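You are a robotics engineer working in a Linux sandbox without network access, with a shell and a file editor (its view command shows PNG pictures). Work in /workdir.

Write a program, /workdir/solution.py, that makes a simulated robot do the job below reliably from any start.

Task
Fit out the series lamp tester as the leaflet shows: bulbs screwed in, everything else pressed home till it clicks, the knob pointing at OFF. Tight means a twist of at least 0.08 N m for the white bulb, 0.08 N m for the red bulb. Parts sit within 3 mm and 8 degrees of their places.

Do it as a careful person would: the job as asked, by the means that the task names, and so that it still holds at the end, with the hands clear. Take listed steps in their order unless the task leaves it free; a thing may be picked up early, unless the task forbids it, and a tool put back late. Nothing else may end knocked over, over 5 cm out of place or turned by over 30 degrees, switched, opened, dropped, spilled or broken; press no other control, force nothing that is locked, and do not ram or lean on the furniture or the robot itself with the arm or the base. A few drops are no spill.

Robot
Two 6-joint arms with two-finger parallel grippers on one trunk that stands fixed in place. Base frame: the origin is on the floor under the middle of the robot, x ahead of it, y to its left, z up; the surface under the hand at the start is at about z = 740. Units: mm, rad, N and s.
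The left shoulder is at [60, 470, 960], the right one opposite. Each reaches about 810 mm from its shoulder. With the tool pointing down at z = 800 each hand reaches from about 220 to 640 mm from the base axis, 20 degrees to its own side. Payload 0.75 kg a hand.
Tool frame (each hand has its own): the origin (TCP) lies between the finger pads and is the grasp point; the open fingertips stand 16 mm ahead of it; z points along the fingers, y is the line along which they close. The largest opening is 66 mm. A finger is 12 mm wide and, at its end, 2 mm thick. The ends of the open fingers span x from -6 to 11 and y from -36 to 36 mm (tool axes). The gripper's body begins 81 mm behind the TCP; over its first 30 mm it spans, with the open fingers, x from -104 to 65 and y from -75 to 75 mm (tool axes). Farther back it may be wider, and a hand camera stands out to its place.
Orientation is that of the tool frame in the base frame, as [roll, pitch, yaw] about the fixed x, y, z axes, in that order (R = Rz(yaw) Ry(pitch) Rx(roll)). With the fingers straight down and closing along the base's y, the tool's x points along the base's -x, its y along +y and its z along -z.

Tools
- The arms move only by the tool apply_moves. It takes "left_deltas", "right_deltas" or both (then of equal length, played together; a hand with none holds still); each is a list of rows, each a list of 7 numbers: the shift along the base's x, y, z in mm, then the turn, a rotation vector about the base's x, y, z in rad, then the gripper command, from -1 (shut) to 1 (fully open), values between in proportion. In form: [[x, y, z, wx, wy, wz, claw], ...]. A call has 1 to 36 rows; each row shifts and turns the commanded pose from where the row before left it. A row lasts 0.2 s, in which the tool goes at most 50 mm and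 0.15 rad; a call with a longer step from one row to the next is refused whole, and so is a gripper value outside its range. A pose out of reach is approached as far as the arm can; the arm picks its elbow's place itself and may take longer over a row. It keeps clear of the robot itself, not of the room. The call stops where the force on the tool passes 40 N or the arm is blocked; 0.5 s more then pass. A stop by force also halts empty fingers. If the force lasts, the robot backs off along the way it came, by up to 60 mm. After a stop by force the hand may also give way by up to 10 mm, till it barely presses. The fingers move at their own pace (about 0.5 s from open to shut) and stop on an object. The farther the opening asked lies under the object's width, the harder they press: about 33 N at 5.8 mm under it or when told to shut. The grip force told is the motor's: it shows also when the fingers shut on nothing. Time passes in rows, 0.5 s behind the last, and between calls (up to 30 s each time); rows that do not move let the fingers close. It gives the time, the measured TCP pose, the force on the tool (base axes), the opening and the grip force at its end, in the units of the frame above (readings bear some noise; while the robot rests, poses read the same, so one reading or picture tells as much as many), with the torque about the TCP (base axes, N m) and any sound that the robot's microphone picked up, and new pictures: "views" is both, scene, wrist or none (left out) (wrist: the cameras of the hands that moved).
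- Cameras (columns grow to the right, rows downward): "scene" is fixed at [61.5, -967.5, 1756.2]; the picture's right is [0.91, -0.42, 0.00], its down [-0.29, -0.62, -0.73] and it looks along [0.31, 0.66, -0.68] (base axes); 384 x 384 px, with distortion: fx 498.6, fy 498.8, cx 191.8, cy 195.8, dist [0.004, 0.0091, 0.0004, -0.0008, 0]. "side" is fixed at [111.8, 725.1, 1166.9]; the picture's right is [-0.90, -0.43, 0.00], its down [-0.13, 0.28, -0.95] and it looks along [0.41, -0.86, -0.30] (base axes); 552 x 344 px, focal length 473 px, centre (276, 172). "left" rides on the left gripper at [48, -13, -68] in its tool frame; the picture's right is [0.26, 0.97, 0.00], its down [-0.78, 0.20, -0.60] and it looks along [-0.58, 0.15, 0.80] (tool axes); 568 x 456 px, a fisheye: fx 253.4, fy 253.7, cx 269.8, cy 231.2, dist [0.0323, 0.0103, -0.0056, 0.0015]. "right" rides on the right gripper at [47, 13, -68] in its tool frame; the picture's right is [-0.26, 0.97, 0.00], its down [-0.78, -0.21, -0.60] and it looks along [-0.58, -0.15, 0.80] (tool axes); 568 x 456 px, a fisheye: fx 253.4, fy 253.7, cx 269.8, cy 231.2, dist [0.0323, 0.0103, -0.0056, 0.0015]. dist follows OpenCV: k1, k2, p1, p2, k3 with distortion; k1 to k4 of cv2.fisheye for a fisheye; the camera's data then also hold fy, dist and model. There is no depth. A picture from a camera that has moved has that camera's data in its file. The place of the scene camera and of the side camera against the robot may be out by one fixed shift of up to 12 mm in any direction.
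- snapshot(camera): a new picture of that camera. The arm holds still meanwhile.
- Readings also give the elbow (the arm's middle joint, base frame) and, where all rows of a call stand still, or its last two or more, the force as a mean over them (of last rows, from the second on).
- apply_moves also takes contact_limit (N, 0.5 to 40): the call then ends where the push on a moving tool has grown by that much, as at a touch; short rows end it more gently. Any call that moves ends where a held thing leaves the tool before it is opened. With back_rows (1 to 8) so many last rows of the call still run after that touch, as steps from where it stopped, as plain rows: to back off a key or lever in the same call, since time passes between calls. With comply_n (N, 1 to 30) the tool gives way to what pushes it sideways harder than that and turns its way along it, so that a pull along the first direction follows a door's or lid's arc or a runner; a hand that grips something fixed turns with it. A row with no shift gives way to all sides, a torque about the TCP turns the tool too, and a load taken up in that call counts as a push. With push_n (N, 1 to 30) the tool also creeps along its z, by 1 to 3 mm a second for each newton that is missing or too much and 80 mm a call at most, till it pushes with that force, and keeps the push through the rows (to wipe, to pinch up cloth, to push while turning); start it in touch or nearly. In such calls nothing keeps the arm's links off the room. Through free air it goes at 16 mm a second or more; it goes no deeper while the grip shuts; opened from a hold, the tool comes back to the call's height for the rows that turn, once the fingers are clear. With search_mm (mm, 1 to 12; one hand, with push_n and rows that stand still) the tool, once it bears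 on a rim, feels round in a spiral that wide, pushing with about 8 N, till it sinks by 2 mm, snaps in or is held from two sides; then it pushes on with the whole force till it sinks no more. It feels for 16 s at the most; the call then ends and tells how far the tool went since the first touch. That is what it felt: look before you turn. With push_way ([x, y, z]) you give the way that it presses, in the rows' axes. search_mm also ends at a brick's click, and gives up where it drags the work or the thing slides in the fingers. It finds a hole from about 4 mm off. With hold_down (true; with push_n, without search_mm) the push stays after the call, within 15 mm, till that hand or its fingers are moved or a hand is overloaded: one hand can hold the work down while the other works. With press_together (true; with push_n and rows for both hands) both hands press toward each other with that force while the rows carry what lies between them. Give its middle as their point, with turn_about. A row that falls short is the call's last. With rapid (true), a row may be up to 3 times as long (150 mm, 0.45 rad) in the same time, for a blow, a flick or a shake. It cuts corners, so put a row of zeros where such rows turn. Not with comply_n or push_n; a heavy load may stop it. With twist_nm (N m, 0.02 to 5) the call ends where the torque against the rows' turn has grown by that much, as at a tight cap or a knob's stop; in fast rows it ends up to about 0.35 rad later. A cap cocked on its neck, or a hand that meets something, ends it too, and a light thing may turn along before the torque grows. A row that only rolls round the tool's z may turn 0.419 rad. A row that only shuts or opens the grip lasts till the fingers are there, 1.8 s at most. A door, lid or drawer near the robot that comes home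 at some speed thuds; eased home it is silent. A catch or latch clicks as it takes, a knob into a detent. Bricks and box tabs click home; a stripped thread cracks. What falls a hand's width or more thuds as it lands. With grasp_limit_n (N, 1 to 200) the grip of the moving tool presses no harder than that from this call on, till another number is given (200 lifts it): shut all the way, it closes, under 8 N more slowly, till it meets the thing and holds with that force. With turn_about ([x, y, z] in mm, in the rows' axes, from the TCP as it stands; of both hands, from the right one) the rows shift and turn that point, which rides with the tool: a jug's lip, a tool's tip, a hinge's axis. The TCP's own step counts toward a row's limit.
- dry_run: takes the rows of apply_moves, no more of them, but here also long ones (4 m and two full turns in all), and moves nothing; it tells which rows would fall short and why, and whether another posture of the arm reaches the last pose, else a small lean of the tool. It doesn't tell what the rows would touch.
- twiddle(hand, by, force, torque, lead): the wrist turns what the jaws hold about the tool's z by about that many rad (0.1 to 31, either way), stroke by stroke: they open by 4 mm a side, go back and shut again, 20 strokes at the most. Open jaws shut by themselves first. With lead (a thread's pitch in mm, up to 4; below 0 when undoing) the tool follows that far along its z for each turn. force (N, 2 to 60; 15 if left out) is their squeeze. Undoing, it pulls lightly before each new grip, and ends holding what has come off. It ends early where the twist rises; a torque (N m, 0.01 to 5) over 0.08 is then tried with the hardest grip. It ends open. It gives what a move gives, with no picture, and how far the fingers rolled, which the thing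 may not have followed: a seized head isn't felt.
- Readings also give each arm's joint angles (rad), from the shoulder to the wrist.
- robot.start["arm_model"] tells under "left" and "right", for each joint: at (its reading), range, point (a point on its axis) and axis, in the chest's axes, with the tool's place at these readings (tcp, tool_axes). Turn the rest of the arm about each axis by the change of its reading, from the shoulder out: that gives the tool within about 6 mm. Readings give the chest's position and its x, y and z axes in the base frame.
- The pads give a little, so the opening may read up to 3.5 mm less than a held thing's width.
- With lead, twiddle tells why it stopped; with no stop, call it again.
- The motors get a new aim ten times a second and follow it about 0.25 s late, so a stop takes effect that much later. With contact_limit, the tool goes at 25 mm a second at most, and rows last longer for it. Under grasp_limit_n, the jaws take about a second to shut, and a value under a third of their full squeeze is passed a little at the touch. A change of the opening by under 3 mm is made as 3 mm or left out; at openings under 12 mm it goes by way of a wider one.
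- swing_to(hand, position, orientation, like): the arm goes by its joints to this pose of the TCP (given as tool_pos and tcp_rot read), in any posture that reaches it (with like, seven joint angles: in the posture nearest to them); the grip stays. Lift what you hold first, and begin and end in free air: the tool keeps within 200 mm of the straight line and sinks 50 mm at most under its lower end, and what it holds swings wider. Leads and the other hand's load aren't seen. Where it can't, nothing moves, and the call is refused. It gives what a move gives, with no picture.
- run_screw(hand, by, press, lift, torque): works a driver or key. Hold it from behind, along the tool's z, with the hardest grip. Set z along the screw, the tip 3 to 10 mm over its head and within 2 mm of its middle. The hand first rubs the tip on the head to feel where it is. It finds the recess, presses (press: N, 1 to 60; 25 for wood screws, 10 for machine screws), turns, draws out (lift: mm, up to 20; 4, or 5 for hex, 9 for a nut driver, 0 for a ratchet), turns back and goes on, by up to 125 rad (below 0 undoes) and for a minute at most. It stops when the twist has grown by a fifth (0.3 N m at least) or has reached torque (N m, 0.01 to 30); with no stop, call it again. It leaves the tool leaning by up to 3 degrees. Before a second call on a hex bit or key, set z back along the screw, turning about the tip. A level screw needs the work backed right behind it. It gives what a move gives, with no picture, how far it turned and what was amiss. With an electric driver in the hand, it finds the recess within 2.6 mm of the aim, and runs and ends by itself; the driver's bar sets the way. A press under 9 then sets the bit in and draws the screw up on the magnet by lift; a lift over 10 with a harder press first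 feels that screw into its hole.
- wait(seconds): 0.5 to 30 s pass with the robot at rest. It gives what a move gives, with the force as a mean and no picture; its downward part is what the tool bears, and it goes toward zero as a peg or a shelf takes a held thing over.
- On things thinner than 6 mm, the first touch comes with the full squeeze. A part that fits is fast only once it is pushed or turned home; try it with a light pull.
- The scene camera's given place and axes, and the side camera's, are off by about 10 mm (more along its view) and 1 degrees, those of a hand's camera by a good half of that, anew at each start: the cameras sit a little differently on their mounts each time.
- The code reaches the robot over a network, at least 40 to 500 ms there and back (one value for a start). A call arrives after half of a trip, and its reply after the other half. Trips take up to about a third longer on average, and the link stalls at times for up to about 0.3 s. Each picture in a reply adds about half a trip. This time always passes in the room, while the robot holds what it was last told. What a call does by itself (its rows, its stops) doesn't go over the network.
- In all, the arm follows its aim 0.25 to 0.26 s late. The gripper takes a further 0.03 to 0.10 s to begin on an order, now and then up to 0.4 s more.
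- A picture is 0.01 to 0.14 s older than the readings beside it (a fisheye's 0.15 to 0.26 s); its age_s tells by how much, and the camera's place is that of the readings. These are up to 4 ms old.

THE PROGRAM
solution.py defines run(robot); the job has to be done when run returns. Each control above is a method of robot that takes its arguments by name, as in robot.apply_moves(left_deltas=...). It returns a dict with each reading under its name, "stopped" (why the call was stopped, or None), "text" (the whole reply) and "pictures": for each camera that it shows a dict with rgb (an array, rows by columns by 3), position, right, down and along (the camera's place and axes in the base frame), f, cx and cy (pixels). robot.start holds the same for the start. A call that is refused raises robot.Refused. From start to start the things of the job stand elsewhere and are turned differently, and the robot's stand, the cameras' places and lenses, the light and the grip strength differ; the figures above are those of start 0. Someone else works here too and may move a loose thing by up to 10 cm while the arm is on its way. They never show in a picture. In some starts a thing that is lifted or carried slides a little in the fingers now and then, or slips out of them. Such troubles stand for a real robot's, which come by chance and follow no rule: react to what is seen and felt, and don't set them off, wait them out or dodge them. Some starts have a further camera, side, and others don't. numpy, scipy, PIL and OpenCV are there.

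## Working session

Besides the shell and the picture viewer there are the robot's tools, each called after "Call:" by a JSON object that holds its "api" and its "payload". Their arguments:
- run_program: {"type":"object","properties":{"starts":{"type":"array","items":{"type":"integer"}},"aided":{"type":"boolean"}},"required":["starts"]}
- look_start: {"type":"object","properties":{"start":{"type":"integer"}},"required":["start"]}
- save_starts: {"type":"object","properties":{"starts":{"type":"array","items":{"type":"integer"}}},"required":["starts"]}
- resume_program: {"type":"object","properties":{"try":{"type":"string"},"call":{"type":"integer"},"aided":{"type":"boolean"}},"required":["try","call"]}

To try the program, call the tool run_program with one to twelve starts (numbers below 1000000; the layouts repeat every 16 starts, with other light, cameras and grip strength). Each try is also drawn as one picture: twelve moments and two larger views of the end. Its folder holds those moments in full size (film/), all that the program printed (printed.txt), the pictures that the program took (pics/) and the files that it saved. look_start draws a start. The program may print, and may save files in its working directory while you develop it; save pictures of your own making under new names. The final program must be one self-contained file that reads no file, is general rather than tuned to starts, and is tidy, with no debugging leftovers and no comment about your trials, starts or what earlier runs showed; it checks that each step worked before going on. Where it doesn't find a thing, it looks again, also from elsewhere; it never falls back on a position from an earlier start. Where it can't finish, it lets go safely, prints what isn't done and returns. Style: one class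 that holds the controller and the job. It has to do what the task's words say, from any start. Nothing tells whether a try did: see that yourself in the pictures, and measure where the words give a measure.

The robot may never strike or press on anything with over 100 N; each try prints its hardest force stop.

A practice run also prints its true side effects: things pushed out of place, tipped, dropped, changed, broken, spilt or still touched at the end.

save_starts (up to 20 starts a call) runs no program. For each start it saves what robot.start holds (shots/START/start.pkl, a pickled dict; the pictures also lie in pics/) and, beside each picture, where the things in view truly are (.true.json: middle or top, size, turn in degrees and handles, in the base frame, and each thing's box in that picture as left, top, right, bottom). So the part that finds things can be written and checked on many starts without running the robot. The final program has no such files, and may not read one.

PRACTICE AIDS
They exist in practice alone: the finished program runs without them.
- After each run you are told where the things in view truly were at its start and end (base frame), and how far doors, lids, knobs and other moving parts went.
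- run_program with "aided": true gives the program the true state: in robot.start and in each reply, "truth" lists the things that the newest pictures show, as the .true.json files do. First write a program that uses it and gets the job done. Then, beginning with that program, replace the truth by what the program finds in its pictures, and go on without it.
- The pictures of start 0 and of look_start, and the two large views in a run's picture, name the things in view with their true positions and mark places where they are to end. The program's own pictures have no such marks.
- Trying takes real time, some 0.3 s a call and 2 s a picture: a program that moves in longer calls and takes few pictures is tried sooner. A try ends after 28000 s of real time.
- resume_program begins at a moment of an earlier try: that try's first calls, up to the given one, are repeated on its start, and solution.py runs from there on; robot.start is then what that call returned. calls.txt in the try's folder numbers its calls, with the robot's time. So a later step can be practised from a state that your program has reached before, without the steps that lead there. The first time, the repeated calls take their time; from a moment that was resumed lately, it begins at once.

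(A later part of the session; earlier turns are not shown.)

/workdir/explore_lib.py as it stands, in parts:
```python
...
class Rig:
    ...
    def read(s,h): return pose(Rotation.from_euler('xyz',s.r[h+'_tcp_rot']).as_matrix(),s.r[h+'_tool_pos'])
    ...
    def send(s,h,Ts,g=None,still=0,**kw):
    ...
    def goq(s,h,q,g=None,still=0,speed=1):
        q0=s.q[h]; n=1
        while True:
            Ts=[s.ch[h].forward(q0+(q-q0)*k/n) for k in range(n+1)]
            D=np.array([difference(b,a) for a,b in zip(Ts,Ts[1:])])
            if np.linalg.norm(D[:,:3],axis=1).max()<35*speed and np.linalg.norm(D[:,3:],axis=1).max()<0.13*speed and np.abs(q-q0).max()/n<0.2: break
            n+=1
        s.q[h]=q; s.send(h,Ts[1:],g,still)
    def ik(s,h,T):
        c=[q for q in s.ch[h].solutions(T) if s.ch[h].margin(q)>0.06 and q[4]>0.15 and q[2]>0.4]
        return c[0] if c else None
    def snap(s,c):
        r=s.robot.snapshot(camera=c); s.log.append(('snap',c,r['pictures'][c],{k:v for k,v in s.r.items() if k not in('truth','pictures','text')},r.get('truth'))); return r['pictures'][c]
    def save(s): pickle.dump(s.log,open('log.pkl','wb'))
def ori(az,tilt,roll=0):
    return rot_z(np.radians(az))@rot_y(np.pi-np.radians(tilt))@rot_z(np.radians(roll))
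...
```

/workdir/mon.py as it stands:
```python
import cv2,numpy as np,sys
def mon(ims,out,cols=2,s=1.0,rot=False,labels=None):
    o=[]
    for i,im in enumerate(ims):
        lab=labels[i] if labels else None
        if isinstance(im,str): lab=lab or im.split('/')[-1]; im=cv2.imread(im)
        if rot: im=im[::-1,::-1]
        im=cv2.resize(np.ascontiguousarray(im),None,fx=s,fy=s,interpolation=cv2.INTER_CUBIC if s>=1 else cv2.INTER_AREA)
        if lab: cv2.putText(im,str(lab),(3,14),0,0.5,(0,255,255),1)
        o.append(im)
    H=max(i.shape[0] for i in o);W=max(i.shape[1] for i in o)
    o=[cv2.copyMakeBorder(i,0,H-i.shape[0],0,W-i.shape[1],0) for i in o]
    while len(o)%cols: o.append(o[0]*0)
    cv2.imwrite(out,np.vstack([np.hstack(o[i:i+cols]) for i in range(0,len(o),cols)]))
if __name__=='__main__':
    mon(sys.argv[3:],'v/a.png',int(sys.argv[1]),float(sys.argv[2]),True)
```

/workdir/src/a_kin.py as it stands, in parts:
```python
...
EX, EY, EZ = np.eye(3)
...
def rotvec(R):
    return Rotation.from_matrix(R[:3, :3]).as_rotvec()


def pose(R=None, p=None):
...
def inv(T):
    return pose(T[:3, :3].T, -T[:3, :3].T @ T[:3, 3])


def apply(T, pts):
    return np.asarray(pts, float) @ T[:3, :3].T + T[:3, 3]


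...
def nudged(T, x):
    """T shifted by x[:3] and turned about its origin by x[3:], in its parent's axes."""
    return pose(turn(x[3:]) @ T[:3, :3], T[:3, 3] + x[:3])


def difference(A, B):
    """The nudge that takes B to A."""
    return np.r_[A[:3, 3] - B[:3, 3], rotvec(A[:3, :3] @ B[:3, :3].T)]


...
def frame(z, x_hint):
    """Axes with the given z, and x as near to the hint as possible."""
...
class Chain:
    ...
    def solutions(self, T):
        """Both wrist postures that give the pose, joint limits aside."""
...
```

```bash
cd /workdir; cat > src/b_cam.py <<'E'


# ---------------------------------------------------------------- pictures

class Lens:
    """A fisheye's projection, in the camera's own axes."""

    def __init__(self, picture):
        self.f = np.array([picture["f"], picture.get("fy", picture["f"])])
        self.c = np.array([picture["cx"], picture["cy"]])
        self.k = np.array(picture["dist"])
        self.height, self.width = picture["rgb"].shape[:2]
        self.angles = np.linspace(0, 1.6, 400)
        self.radii = self.radius(self.angles)

    def radius(self, a):
        a2, k = a * a, self.k
        return a * (1 + a2 * (k[0] + a2 * (k[1] + a2 * (k[2] + a2 * k[3]))))

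    def project(self, P):
        r = np.maximum(np.hypot(P[..., 0], P[..., 1]), 1e-9)
        a = np.minimum(np.arctan2(r, P[..., 2]), 1.6)
        return P[..., :2] * (self.radius(a) / r)[..., None] * self.f + self.c

    def rays(self, uv):
        m = (np.asarray(uv, float) - self.c) / self.f
        r = np.maximum(np.hypot(m[..., 0], m[..., 1]), 1e-9)
        a = np.interp(r, self.radii, self.angles)
        return np.concatenate([m * (np.sin(a) / r)[..., None], np.cos(a)[..., None]], -1)
E
cat > dev.py <<'E'
import glob,pickle,json,sys,os
for f in sorted(glob.glob('/workdir/src/[a-z]_*.py')): exec(compile(open(f).read(),f,'exec'))
from mon import mon
np.set_printoptions(suppress=True,linewidth=200,precision=2)
def campose(p):
    R=np.c_[p['right'],p['down'],p['along']]; U,_,V=np.linalg.svd(R); return pose(U@V,p['position'])
def toolpose(r,h): return pose(Rotation.from_euler('xyz',r[h+'_tcp_rot']).as_matrix(),r[h+'_tool_pos'])
def snaps(run): return [e for e in pickle.load(open(f'/workdir/runs/{run}/log.pkl','rb')) if e[0]=='snap']
def ortho(pic,T,z,x0,x1,y0,y1,s):
    L=Lens(pic); X,Y=np.meshgrid(np.arange(x1,x0,-1/s),np.arange(y1,y0,-1/s),indexing='ij')
    uv=L.project(apply(inv(T),np.stack([X,Y,X*0+z],-1))).astype(np.float32)
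    return cv2.remap(pic['rgb'][...,::-1].copy(),uv[...,0],uv[...,1],cv2.INTER_CUBIC)
E
cat > t3.py <<'E'
from dev import *
S=snaps('003_start0')
mon([s[2]['rgb'][...,::-1] for s in S[:30]],'v/a.png',6,0.45,labels=[str(i) for i in range(30)])
E
python3 t3.py
```

```text
(no output)
```

View /workdir/v/a.png

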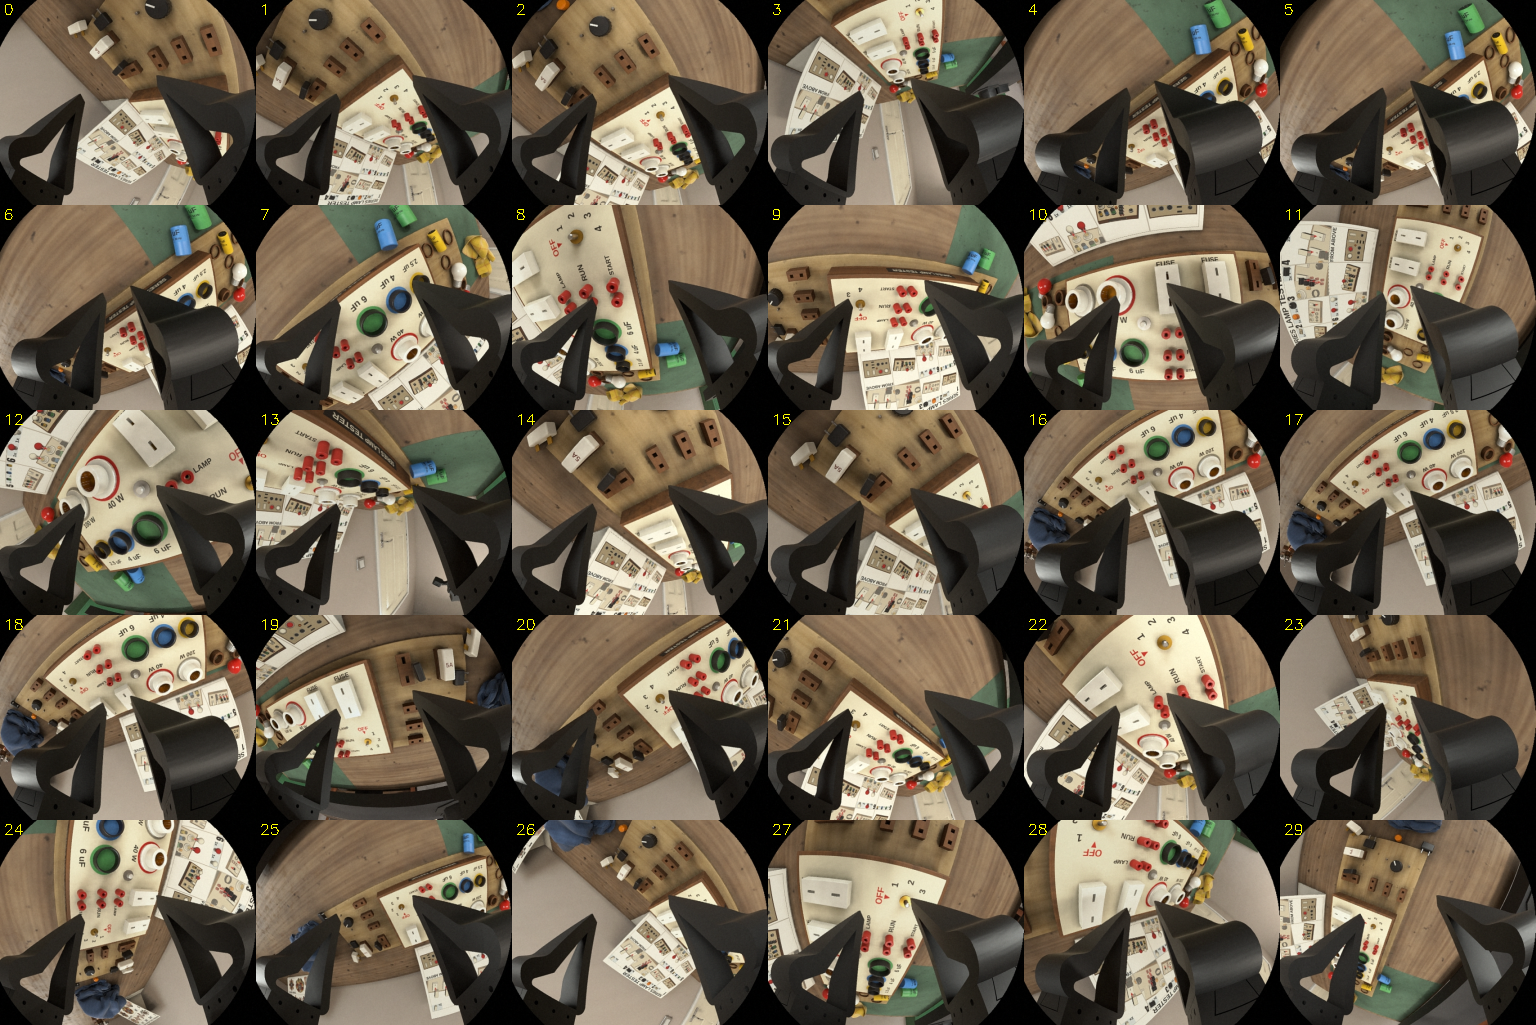

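```bash
cd /workdir; cat > sfm.py <<'E'
# feature SfM on an exploration run -> refined camera poses (dev only)
from dev import *
from scipy.optimize import least_squares
from scipy.sparse import lil_matrix
run=sys.argv[1]; cx,cy=float(sys.argv[2]),float(sys.argv[3])
S=snaps(run); L=Lens(S[0][2]); T0=[campose(s[2]) for s in S]
sift=cv2.SIFT_create(2500,contrastThreshold=0.02); F=[]
for s,T in zip(S,T0):
    sc=1.6; x1,y1=cx+150,cy+400; z=775
    o=ortho(s[2],T,z,cx-250,x1,cy-400,y1,sc); g=cv2.cvtColor(o,cv2.COLOR_BGR2GRAY)
    k,d=sift.detectAndCompute(g,(cv2.erode((cv2.blur(g,(15,15))>55).astype(np.uint8),np.ones((9,9)))))
    P=np.array([[x1-p.pt[1]/sc,y1-p.pt[0]/sc,z] for p in k]); F.append((P,L.project(apply(inv(T),P)),d))
par={}
def find(a):
    while par.setdefault(a,a)!=a: par[a]=par[par[a]]; a=par[a]
    return a
bf=cv2.BFMatcher()
for i in range(len(S)):
    for j in range(i):
        m=[a for a,b in bf.knnMatch(F[i][2],F[j][2],k=2) if a.distance<.75*b.distance and np.linalg.norm(F[i][0][a.queryIdx]-F[j][0][a.trainIdx])<60]
        if len(m)<12: continue
        a=np.array([x.queryIdx for x in m]);b=np.array([x.trainIdx for x in m])
        H,ok=cv2.findHomography(F[i][0][a,:2],F[j][0][b,:2],cv2.RANSAC,3.0)
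        if H is None or ok.sum()<10: continue
        for u,v in zip(a[ok[:,0]>0],b[ok[:,0]>0]): par[find((i,u))]=find((j,v))
tr={}
for k in list(par): tr.setdefault(find(k),[]).append(k)
tr=[t for t in tr.values() if len(t)>=3 and len({i for i,_ in t})==len(t)]
ci=np.array([i for t in tr for i,_ in t]); pi=np.array([n for n,t in enumerate(tr) for _ in t]); uv=np.array([F[i][1][u] for t in tr for i,u in t])
X=np.array([np.mean([F[i][0][u] for i,u in t],0) for t in tr]); n=len(S); print(len(tr),len(ci),np.bincount(ci,minlength=n))
Ts=[T.copy() for T in T0]
import scipy.sparse as sp, scipy.sparse.linalg as spl
for it in range(30):
    R=np.array([T[:3,:3] for T in Ts])[ci]; p=np.array([T[:3,3] for T in Ts])[ci]; D=X[pi]-p
    Pc=np.einsum('nji,nj->ni',R,D); u=L.project(Pc); r=u-uv
    Jp=np.stack([(L.project(Pc+e*.01)-u)/.01 for e in np.eye(3)],-1)@R.transpose(0,2,1)
    Jc=np.concatenate([-Jp,np.cross(Jp,D[:,None,:])],-1)
    e=np.linalg.norm(r,axis=1); c=max(0.7,15*0.7**it); w=1/np.sqrt(1+(e/c)**2)/0.5
    rows=np.arange(2*len(ci)).reshape(-1,2,1)
    J=sp.coo_matrix((np.r_[(Jc*w[:,None,None]).ravel(),(Jp*w[:,None,None]).ravel()],(np.r_[np.repeat(rows,6,2).ravel(),np.repeat(rows,3,2).ravel()],np.r_[np.repeat((ci[:,None]*6+np.arange(6))[:,None],2,1).ravel(),np.repeat((6*n+pi[:,None]*3+np.arange(3))[:,None],2,1).ravel()])),shape=(2*len(ci),6*n+3*len(X))).tocsr()
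    pw=np.r_[np.tile([1/10]*3+[1/.06]*3,n),np.full(3*len(X),1/100)]**2
    pr=np.r_[np.ravel([difference(a,b) for a,b in zip(Ts,T0)]),np.zeros(3*len(X))]
    d=-spl.spsolve((J.T@J+sp.diags(pw)).tocsc(),J.T@(r*w[:,None]).ravel()+pw*pr)
    Ts=[nudged(T,d[6*i:6*i+6]) for i,T in enumerate(Ts)]; X+=d[6*n:].reshape(-1,3)
print('med',np.median(e))
pickle.dump((Ts,X,ci,pi,e),open(f'v/sfm_{run}.pkl','wb'))
D=np.array([difference(a,b) for a,b in zip(Ts,T0)]); D[:,3:]*=57.3
print(D[:30:3]);print(D[30::3])
print(np.histogram(X[:,2],np.arange(725,810,3)))
E
time python3 sfm.py 003_start0 560 -65
```

```text
1373 7519 [ 43 143 171 129 254 238 245 169 171 134  35 168 116  88  29  81 334 329 326 108 164 144 142  21 210 156  50 160 149  90 121 124  85 109 103 105  99 114 104 160  83  98  57  59  38  70 133 143 125
 118  80  23 106 175  37  41  71  91  94 156]
med 0.21921264239073068
[[ 2.46  1.03 -6.71  0.06 -1.01 -1.56]
 [-3.53  2.65 -7.09 -1.13  2.43 -0.24]
 [ 5.6   3.25 -4.62 -1.82  0.1  -1.59]
 [ 1.51  3.57 -4.8  -1.76  1.   -1.07]
 [ 1.89 -2.26 -6.48 -0.93  0.53 -1.76]
 [-1.6   2.99 -4.2  -1.84  0.93 -1.92]
 [ 5.97  2.79 -4.73 -1.39 -0.57 -2.67]
 [ 0.32  2.23 -2.83 -2.08  0.45 -1.32]
 [ 8.8   1.27 -3.85 -0.92 -0.23 -2.05]
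 [-1.29 -2.19 -2.84 -2.04 -0.06 -2.14]]
[[-7.81 -6.08  4.23 -1.11 -0.48  1.29]
 [-4.72 -2.86  4.73 -0.06 -0.08  1.78]
 [-2.36 -1.21  4.73 -1.36 -1.19  1.03]
 [ 0.14 -6.46 10.41 -2.55  0.68 -0.05]
 [ 2.38  2.24  4.54 -1.51 -1.47  1.35]
 [-8.37 -5.58  4.2  -1.39 -0.12  1.25]
 [ 0.02  1.9   3.97 -2.39 -0.5   1.08]
 [-4.51 -1.33  3.8  -1.07 -0.99  1.58]
 [ 0.32  1.54  4.57 -2.29 -0.82  0.43]
 [-8.58 -7.71  4.36 -1.35 -0.05  1.24]]
(array([  4,   2,   9,  27,  26,  13,  25,  36,  25,  27,  33,  49,  57,  53,  51,  12,  19,  16,  34,  32, 609,  56,  36,  35,  25,  28,  15,   5]), array([725, 728, 731, 734, 737, 740, 743, 746, 749, 752, 755, 758, 761, 764, 767, 770, 773, 776, 779, 782, 785, 788, 791, 794, 797, 800, 803, 806, 809]))
real	0m52.919s
user	0m57.071s
sys	0m2.354s
```

```bash
cd /workdir; cat > t4.py <<'E'
from dev import *
S=snaps('003_start0'); Ts,X,ci,pi,e=pickle.load(open('v/sfm_003_start0.pkl','rb'))
m=(abs(X[:,2]-786.5)<4)&(abs(X[:,0]-560)<100)&(abs(X[:,1]+65)<160)
for t in(3,1.5,.7,.5):
    A=np.c_[X[:,0]-560,X[:,1]+65,np.ones(len(X))]; c=np.linalg.lstsq(A[m],X[m,2],rcond=None)[0]; m&=abs(A@c-X[:,2])<t
print(c*[1000,1000,1],m.sum())
G=inv(pose(frame([-c[0],-c[1],1],EX),[560,-65,c[2]])); Ts=[G@T for T in Ts]; X=apply(G,X)
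pickle.dump((Ts,X),open('v/sfm_al.pkl','wb'))
def mosaic(z,x0,x1,y0,y1,s,k=5):
    O=[];W=[]
    Xg,Yg=np.meshgrid(np.arange(x1,x0,-1/s),np.arange(y1,y0,-1/s),indexing='ij')
    for sn,T in zip(S,Ts):
        o=ortho(sn[2],T,z,x0,x1,y0,y1,s); D=np.stack([Xg,Yg,Xg*0+z],-1)-T[:3,3]; r=np.linalg.norm(D,axis=-1)
        uv=Lens(sn[2]).project(D@T[:3,:3]); ok=(uv[...,1]<200)&(uv[...,1]>3)&(np.hypot(uv[...,0]-270,uv[...,1]-231)<280)
        O.append(o);W.append((ok*(-D[...,2]/r)**4/r).astype(np.float32))
    O=np.array(O);W=np.array(W); i=np.argsort(-W,0)[:k]
    o=np.median(np.take_along_axis(O,i[...,None],0),0).astype(np.uint8)
    for x in range(int(np.ceil(x0/20))*20,x1,20):
        v=int((x1-x)*s); o[v,::4]=(255,0,0); cv2.putText(o,str(x),(0,v),0,.4,(255,0,0))
    for y in range(int(np.ceil(y0/20))*20,y1,20):
        v=int((y1-y)*s); o[::4,v]=(255,0,0); cv2.putText(o,str(y),(v,10),0,.4,(255,0,0))
    return o
if __name__=='__main__':
    cv2.imwrite('v/a.png',mosaic(0,-120,120,-180,180,4))
    cv2.imwrite('v/b.png',np.hstack([mosaic(-38,-150,150,160,380,3,3),mosaic(-38,-150,150,-380,-160,3,3)]))
E
python3 t4.py
```

```text
[ -0.09   4.4  786.82] 520Traceback (most recent call last):
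  File "/workdir/t4.py", line 24, in <module>
    cv2.imwrite('v/a.png',mosaic(0,-120,120,-180,180,4))
                          ~~~~~~^^^^^^^^^^^^^^^^^^^^^^^
  File "/workdir/t4.py", line 19, in mosaic
    v=int((x1-x)*s); o[v,::4]=(255,0,0); cv2.putText(o,str(x),(0,v),0,.4,(255,0,0))
                     ~^^^^^^^
IndexError: index 960 is out of bounds for axis 0 with size 960
```

View /workdir/v/a.png

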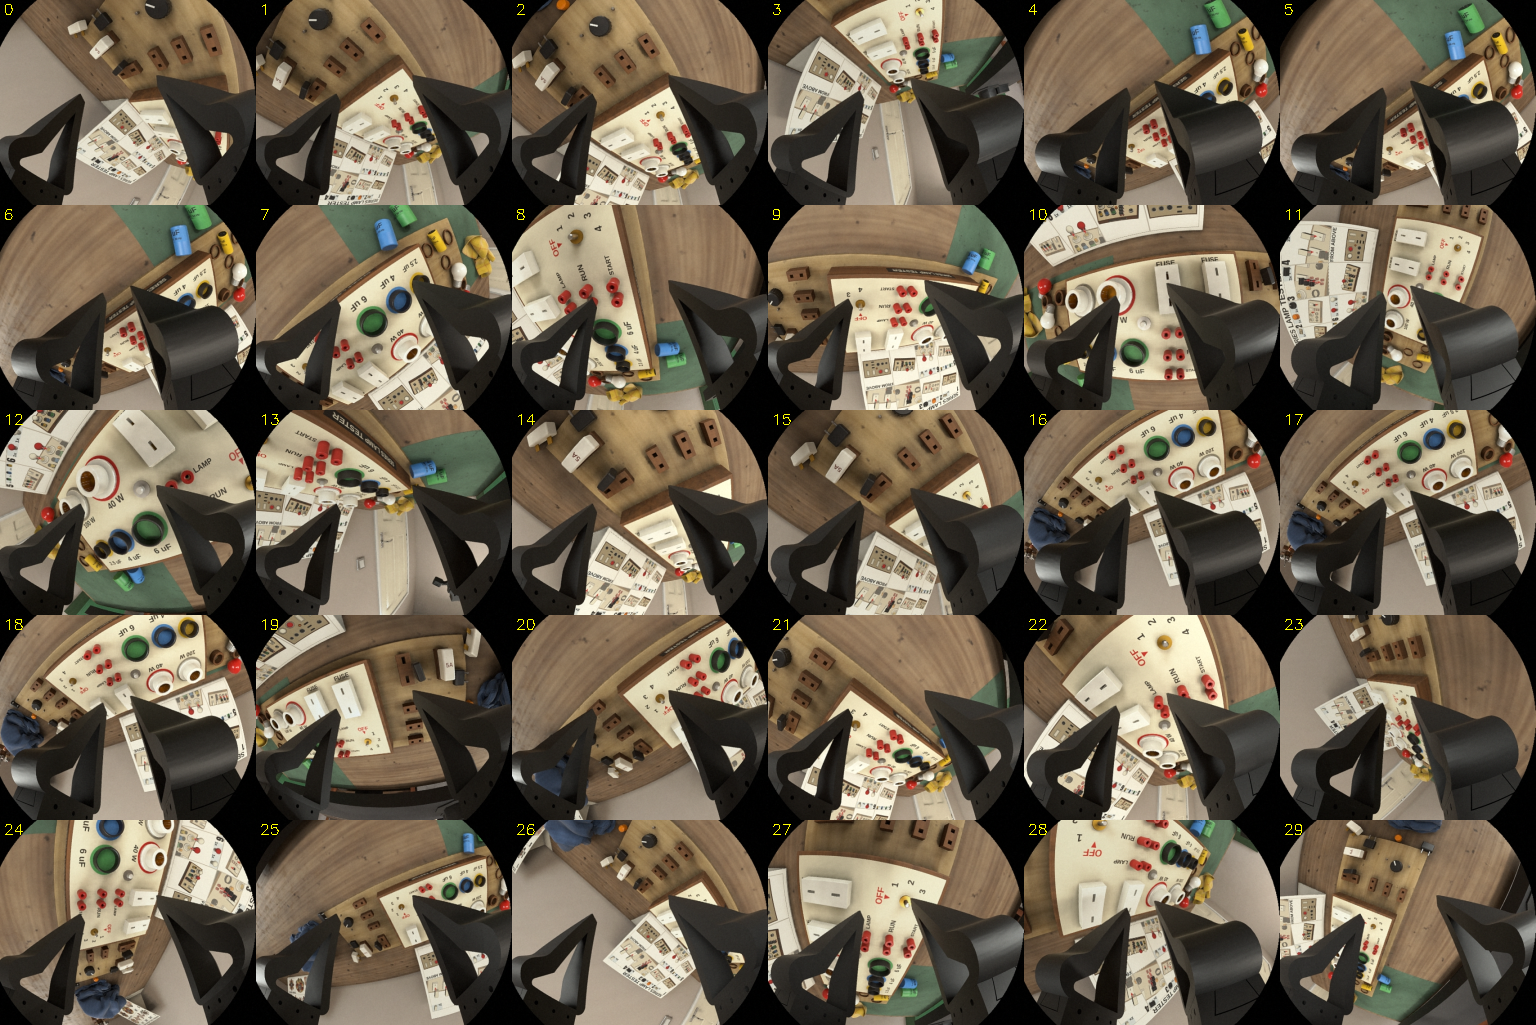

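View /workdir/v/b.png

```text
The path /workdir/v/b.png does not exist. Please provide a valid path.
```

```bash
cd /workdir; sed -i 's/np.ceil(x0\/20))\*20/np.ceil((x0+1)\/20))*20/; s/np.ceil(y0\/20))\*20/np.ceil((y0+1)\/20))*20/' t4.py; rm v/a.png; python3 t4.py
```

```text
[ -0.09   4.4  786.82] 520
```

View /workdir/v/a.png

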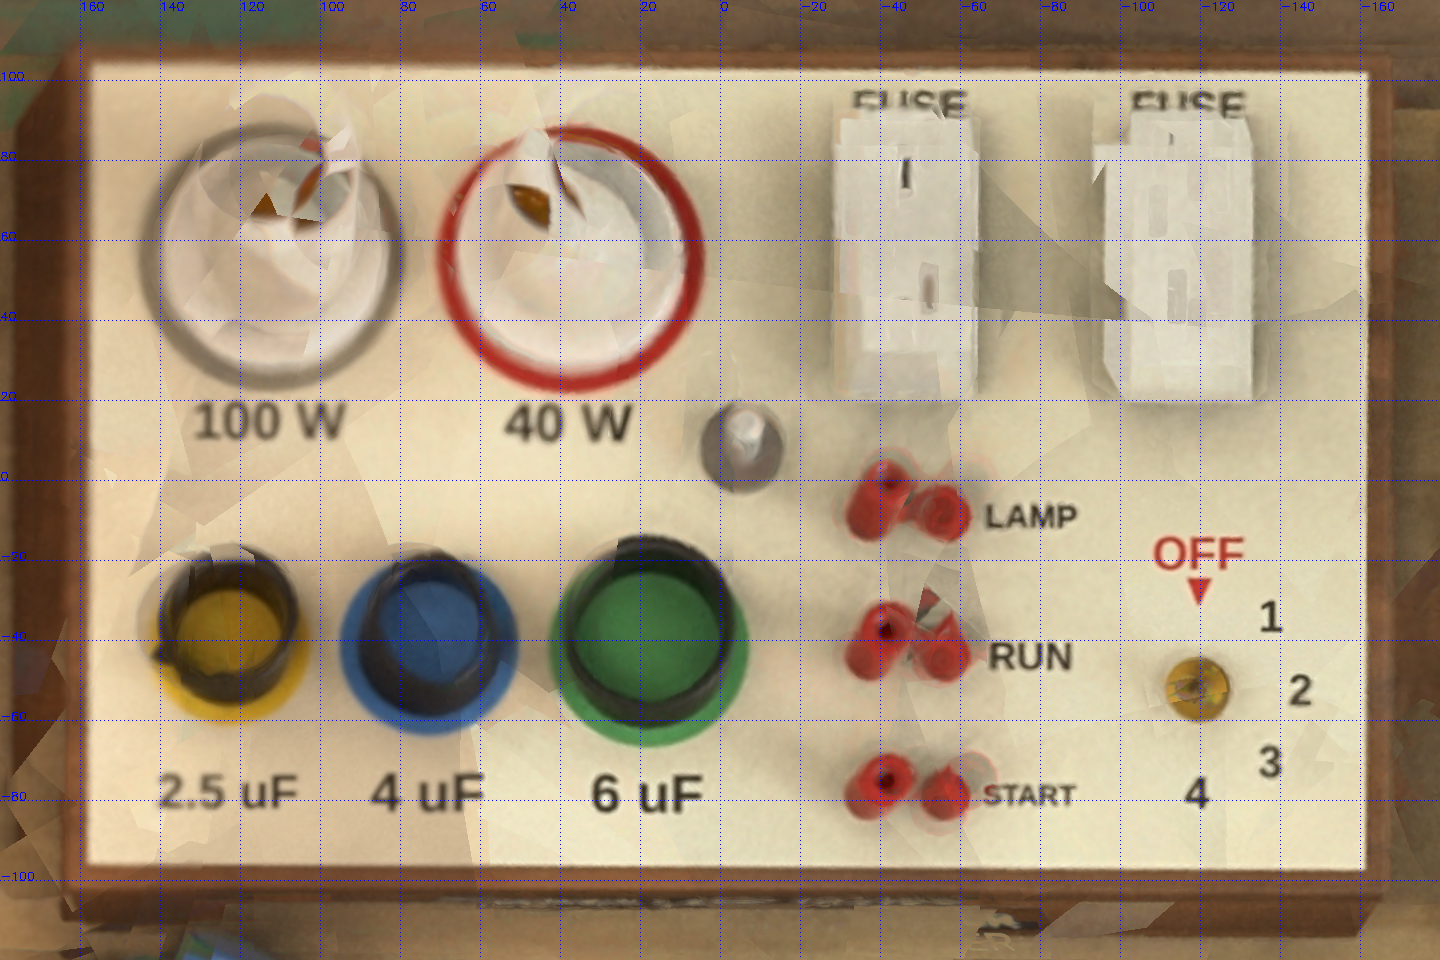

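View /workdir/v/b.png

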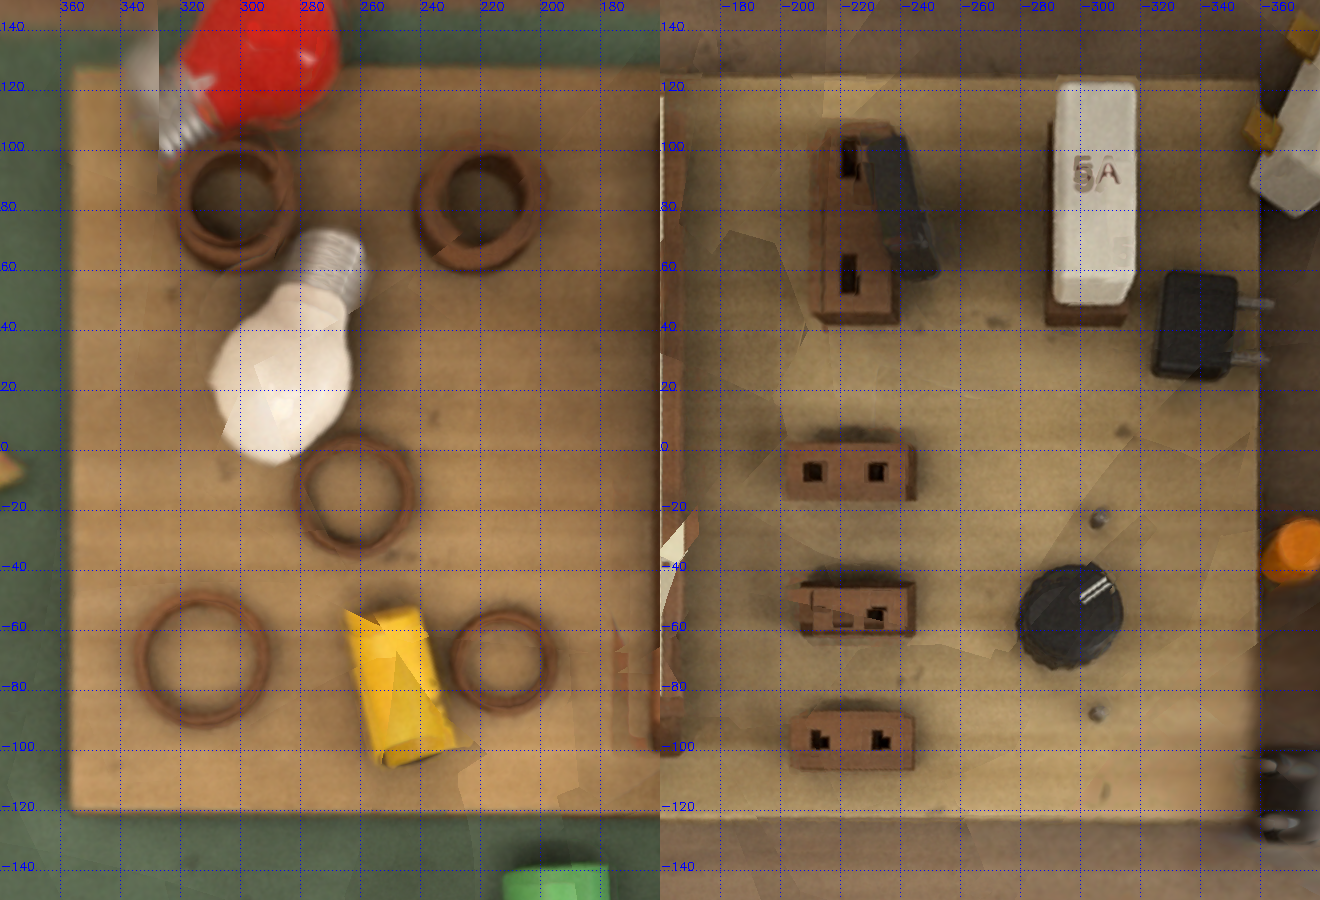

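```bash
cd /workdir; cat > t5.py <<'E'
from dev import *
out=[]
for h in('left','right'):
    ims=[cv2.imread(f'shots/{s}/pics/000_{h}.png') for s in range(16)]
    o=np.median(np.array(ims),0).astype(np.uint8); o=cv2.resize((255*(o/255.)**.6).astype(np.uint8),None,fx=1.4,fy=1.4)
    for i,im in enumerate(ims[:8]):
        g=cv2.resize(cv2.GaussianBlur(im,(0,0),1),None,fx=1.4,fy=1.4).max(2); m=(g<75).astype(np.uint8); m=cv2.morphologyEx(m,cv2.MORPH_OPEN,np.ones((5,5)))
        c,_=cv2.findContours(m,cv2.RETR_LIST,cv2.CHAIN_APPROX_NONE); c=[k for k in c if len(k)>250]
        cv2.drawContours(o,c,-1,[int(v) for v in cv2.applyColorMap(np.uint8([[i*36]]),cv2.COLORMAP_HSV)[0,0]],1)
    out.append(o)
    for s in range(3):
        d=pickle.load(open(f'shots/{s}/start.pkl','rb')); M=inv(toolpose(d,h))@campose(d['pictures'][h]); print(h,M[:3,3],rotvec(M)*57.3)
cv2.imwrite('v/a.png',np.hstack(out))
E
python3 t5.py
```

```text
left [ 47.13 -12.49 -67.58] [-31.13 -23.99  72.46]
left [ 47.14 -12.72 -67.62] [-31.21 -23.91  72.38]
left [ 47.43 -13.04 -67.8 ] [-31.1  -23.97  72.34]
right [ 46.75  12.07 -67.89] [-25.54 -33.37 100.79]
right [ 47.02  11.6  -67.85] [-25.73 -33.35 100.8 ]
right [ 48.03  12.01 -67.82] [-25.67 -33.28 100.76]
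```

View /workdir/v/a.png

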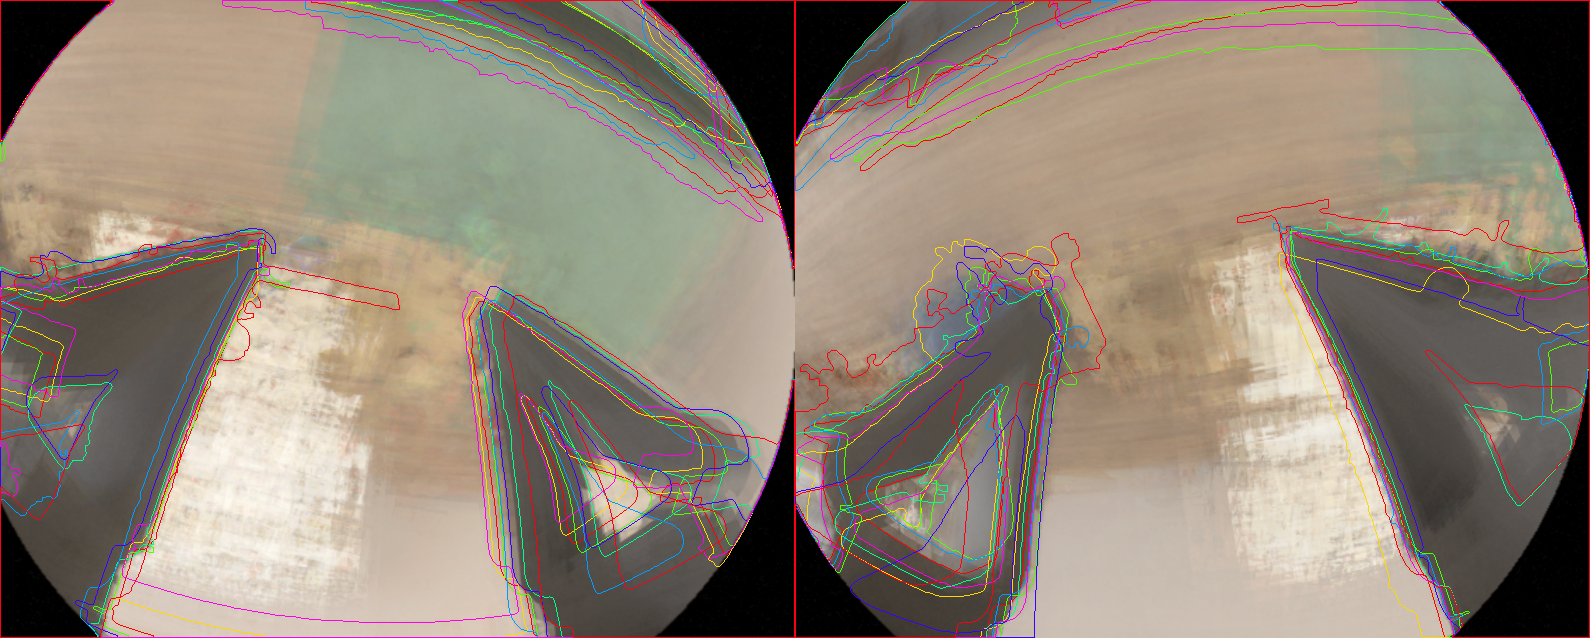

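```bash
cd /workdir; cat > exp3.py <<'E'
def run(robot):
    R=Rig(robot)
    for h,s in(('left',1),('right',-1)): R.goq(h,R.ik(h,pose(ori(0,0),[330,s*400,1050])))
    for h,s in(('left',1),('right',-1)):
        R.goq(h,R.ik(h,pose(ori(0,65),[560,s*400,1130])))
        for g in(1,.6,.2,-.2,-.6,-1):
            R.send(h,[],g,still=4); R.snap(h)
        R.goq(h,R.ik(h,pose(ori(0,0),[330,s*400,1050])),g=1)
    if abs(robot.start['left_tool_pos'][0]-335.7)<1:
      for h,o,s in(('left','right',1),('right','left',-1)):
        R.goq(o,R.ch[o].solutions(pose(ori(s*55,75),[335,0,1045]))[0])
        q=R.ik(h,pose(ori(0,0),[440,s*150,1000]))
        for k in range(12):
            q[5]=np.radians(-165+30*k); R.goq(h,q.copy(),g=1,still=2); R.snap(o)
        for hh,ss in(('left',1),('right',-1)): R.goq(hh,R.ik(hh,pose(ori(0,0),[330,ss*400,1050])))
    R.save()
E
cat src/a_kin.py explore_lib.py exp3.py > solution.py
```

```text
(no output)
```

Call:
{"api": "run_program", "payload": {"starts": [0,3,6]}}

```text
start 0: the program ran to its end; ended at 127 s after 84 calls; force stops 0; side effects: none; picture: runs/004_start0/film.png
truly, at the start (base frame, mm): white bulb middle [590.0, 219.0, 769.0], turned 25.0 degrees; red bulb middle [674.0, 241.0, 768.0], turned 176.0 degrees; china fuse carrier middle [670.0, -437.0, 757.0], turned -90.0 degrees; china fuse carrier middle [630.0, -365.0, 768.0], turned -90.0 degrees; yellow test capacitor middle [476.0, 186.0, 762.0], turned -76.0 degrees; blue test capacitor middle [415.0, 66.0, 760.0], turned 128.0 degrees; green test capacitor middle [389.0, 131.0, 757.0], turned 4.0 degrees; black shorting link middle [625.0, -310.0, 768.0], turned 12.0 degrees; black shorting link middle [444.0, -431.0, 753.0], turned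 -1.0 degrees; black shorting link middle [598.0, -407.0, 755.0], turned 175.0 degrees; regulator knob middle [501.0, -359.0, 758.0], turned -144.0 degrees; orange neon lens middle [526.0, -438.0, 748.0], turned 96.0 degrees; series lamp tester middle [560.0, -65.0, 782.0], turned -90.0 degrees; tester job board middle [560.0, -65.0, 753.0], turned -90.0 degrees
truly, at the end (base frame, mm): white bulb middle [590.0, 219.0, 769.0], turned 25.0 degrees; red bulb middle [674.0, 241.0, 768.0], turned 176.0 degrees; china fuse carrier middle [670.0, -437.0, 757.0], turned -90.0 degrees; china fuse carrier middle [630.0, -365.0, 768.0], turned -90.0 degrees; yellow test capacitor middle [476.0, 186.0, 762.0], turned -76.0 degrees; blue test capacitor middle [415.0, 66.0, 760.0], turned 128.0 degrees; green test capacitor middle [389.0, 131.0, 757.0], turned 4.0 degrees; black shorting link middle [625.0, -310.0, 768.0], turned 12.0 degrees; black shorting link middle [444.0, -431.0, 753.0], turned -1.0 degrees; black shorting link middle [598.0, -407.0, 755.0], turned 175.0 degrees; regulator knob middle [501.0, -359.0, 758.0], turned -144.0 degrees; orange neon lens middle [526.0, -438.0, 748.0], turned 96.0 degrees; blue work t-shirt middle [527.0, -562.0, 784.0], its own corners (two of the hem, then the upper outer ends) [[434.0, -570.0, 743.0], [537.0, -544.0, 742.0], [446.0, -687.0, 752.0], [459.0, -503.0, 741.0]], the middle of its top edge [636.0, -593.0, 744.0], 12% lying open; yellow duster middle [622.0, 456.0, 764.0], its own corners [[674.0, 423.0, 741.0], [706.0, 523.0, 747.0], [615.0, 536.0, 770.0], [549.0, 311.0, 749.0]], 21% lying open

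start 3: the program ran to its end; ended at 33 s after 30 calls; force stops 0; side effects: none; picture: runs/004_start3/film.png
truly, at the start (base frame, mm): white bulb middle [585.0, 310.0, 786.0], turned -90.0 degrees; red bulb middle [676.0, 488.0, 760.0], turned -93.0 degrees; china fuse carrier middle [664.0, -146.0, 757.0], turned 18.0 degrees; china fuse carrier middle [516.0, -213.0, 760.0], turned 127.0 degrees; yellow test capacitor middle [324.0, 317.0, 752.0], turned -119.0 degrees; blue test capacitor middle [319.0, 233.0, 755.0], turned -86.0 degrees; green test capacitor middle [535.0, 416.0, 767.0], turned 28.0 degrees; black shorting link middle [581.0, -246.0, 755.0], turned 87.0 degrees; black shorting link middle [651.0, -207.0, 751.0], turned 11.0 degrees; black shorting link middle [387.0, -171.0, 755.0], turned -2.0 degrees; regulator knob middle [407.0, -287.0, 754.0], turned 97.0 degrees; orange neon lens middle [518.0, -312.0, 750.0], turned 116.0 degrees; dark running coil middle [465.0, -720.0, 774.0], turned 0.0 degrees; dark running coil middle [465.0, -620.0, 774.0], turned 0.0 degrees; bright starting coil middle [465.0, -770.0, 774.0], turned 0.0 degrees; bright starting coil middle [535.0, -720.0, 774.0], turned 0.0 degrees
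truly, at the end (base frame, mm): white bulb middle [585.0, 310.0, 786.0], turned -90.0 degrees; red bulb middle [676.0, 488.0, 760.0], turned -93.0 degrees; china fuse carrier middle [664.0, -146.0, 757.0], turned 18.0 degrees; china fuse carrier middle [516.0, -213.0, 760.0], turned 127.0 degrees; yellow test capacitor middle [324.0, 317.0, 752.0], turned -119.0 degrees; blue test capacitor middle [319.0, 233.0, 755.0], turned -86.0 degrees; green test capacitor middle [535.0, 416.0, 767.0], turned 28.0 degrees; black shorting link middle [581.0, -246.0, 755.0], turned 87.0 degrees; black shorting link middle [651.0, -207.0, 751.0], turned 11.0 degrees; black shorting link middle [387.0, -171.0, 755.0], turned -2.0 degrees; regulator knob middle [407.0, -287.0, 754.0], turned 97.0 degrees; orange neon lens middle [518.0, -312.0, 750.0], turned 116.0 degrees; blue work t-shirt middle [477.0, -412.0, 784.0], its own corners (two of the hem, then the upper outer ends) [[384.0, -420.0, 743.0], [487.0, -394.0, 742.0], [396.0, -537.0, 752.0], [409.0, -353.0, 741.0]], the middle of its top edge [586.0, -443.0, 744.0], 12% lying open; dark running coil middle [465.0, -620.0, 774.0], turned 0.0 degrees; bright starting coil middle [535.0, -620.0, 774.0], turned 0.0 degrees; yellow duster middle [572.0, 606.0, 764.0], its own corners [[624.0, 573.0, 741.0], [656.0, 673.0, 747.0], [565.0, 686.0, 770.0], [499.0, 461.0, 749.0]], 21% lying open

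start 6: the program ran to its end; ended at 40 s after 30 calls; force stops 0; side effects: none; picture: runs/004_start6/film.png
truly, at the start (base frame, mm): white bulb middle [631.0, 248.0, 769.0], turned -173.0 degrees; red bulb middle [688.0, 332.0, 765.0], turned 14.0 degrees; china fuse carrier middle [705.0, -246.0, 752.0], turned 12.0 degrees; china fuse carrier middle [596.0, -351.0, 760.0], turned -124.0 degrees; yellow test capacitor middle [361.0, 129.0, 752.0], turned 46.0 degrees; blue test capacitor middle [384.0, 223.0, 755.0], turned -147.0 degrees; green test capacitor middle [426.0, 374.0, 757.0], turned -15.0 degrees; black shorting link middle [528.0, -274.0, 755.0], turned -124.0 degrees; black shorting link middle [715.0, -341.0, 746.0], turned -104.0 degrees; black shorting link middle [460.0, -367.0, 755.0], turned 113.0 degrees; regulator knob middle [571.0, -279.0, 758.0], turned 86.0 degrees; orange neon lens middle [460.0, -287.0, 757.0], turned 6.0 degrees; series lamp tester middle [560.0, -15.0, 782.0], turned -90.0 degrees; tester job board middle [560.0, -15.0, 753.0], turned -90.0 degrees
truly, at the end (base frame, mm): white bulb middle [631.0, 248.0, 769.0], turned -173.0 degrees; red bulb middle [688.0, 332.0, 765.0], turned 14.0 degrees; china fuse carrier middle [705.0, -246.0, 752.0], turned 12.0 degrees; china fuse carrier middle [596.0, -351.0, 760.0], turned -124.0 degrees; yellow test capacitor middle [361.0, 129.0, 752.0], turned 46.0 degrees; blue test capacitor middle [384.0, 223.0, 755.0], turned -147.0 degrees; green test capacitor middle [426.0, 374.0, 757.0], turned -15.0 degrees; black shorting link middle [528.0, -274.0, 755.0], turned -124.0 degrees; black shorting link middle [715.0, -341.0, 746.0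], turned -104.0 degrees; black shorting link middle [460.0, -367.0, 755.0], turned 113.0 degrees; regulator knob middle [571.0, -279.0, 758.0], turned 86.0 degrees; orange neon lens middle [460.0, -287.0, 757.0], turned 6.0 degrees; blue work t-shirt middle [527.0, -512.0, 784.0], its own corners (two of the hem, then the upper outer ends) [[434.0, -520.0, 743.0], [537.0, -494.0, 742.0], [446.0, -637.0, 752.0], [459.0, -453.0, 741.0]], the middle of its top edge [636.0, -543.0, 744.0], 12% lying open; yellow duster middle [622.0, 506.0, 764.0], its own corners [[674.0, 473.0, 741.0], [706.0, 573.0, 747.0], [615.0, 586.0, 770.0], [549.0, 361.0, 749.0]], 21% lying open
```

```bash
cd /workdir; cat > t6.py <<'E'
from dev import *
S=snaps('004_start0'); print(len(S))
mon([s[2]['rgb'][0:330,110:430,::-1] for s in S[12:24]],'v/a.png',4,1.2,True,labels=[str(i) for i in range(30)])
mon([(255*(s[2]['rgb'][...,::-1]/255)**.6).astype(np.uint8) for s in [S[6],S[8],S[10],S[11]]],'v/b.png',2,1.3,False)
print([s[3][s[1]+'_finger_gap'] for s in S[:12]])
E
python3 t6.py
```

```text
36
[66.0, 53.0, 40.1, 25.8, 12.9, 0.0, 66.0, 53.0, 40.1, 25.8, 12.9, 0.0]
```

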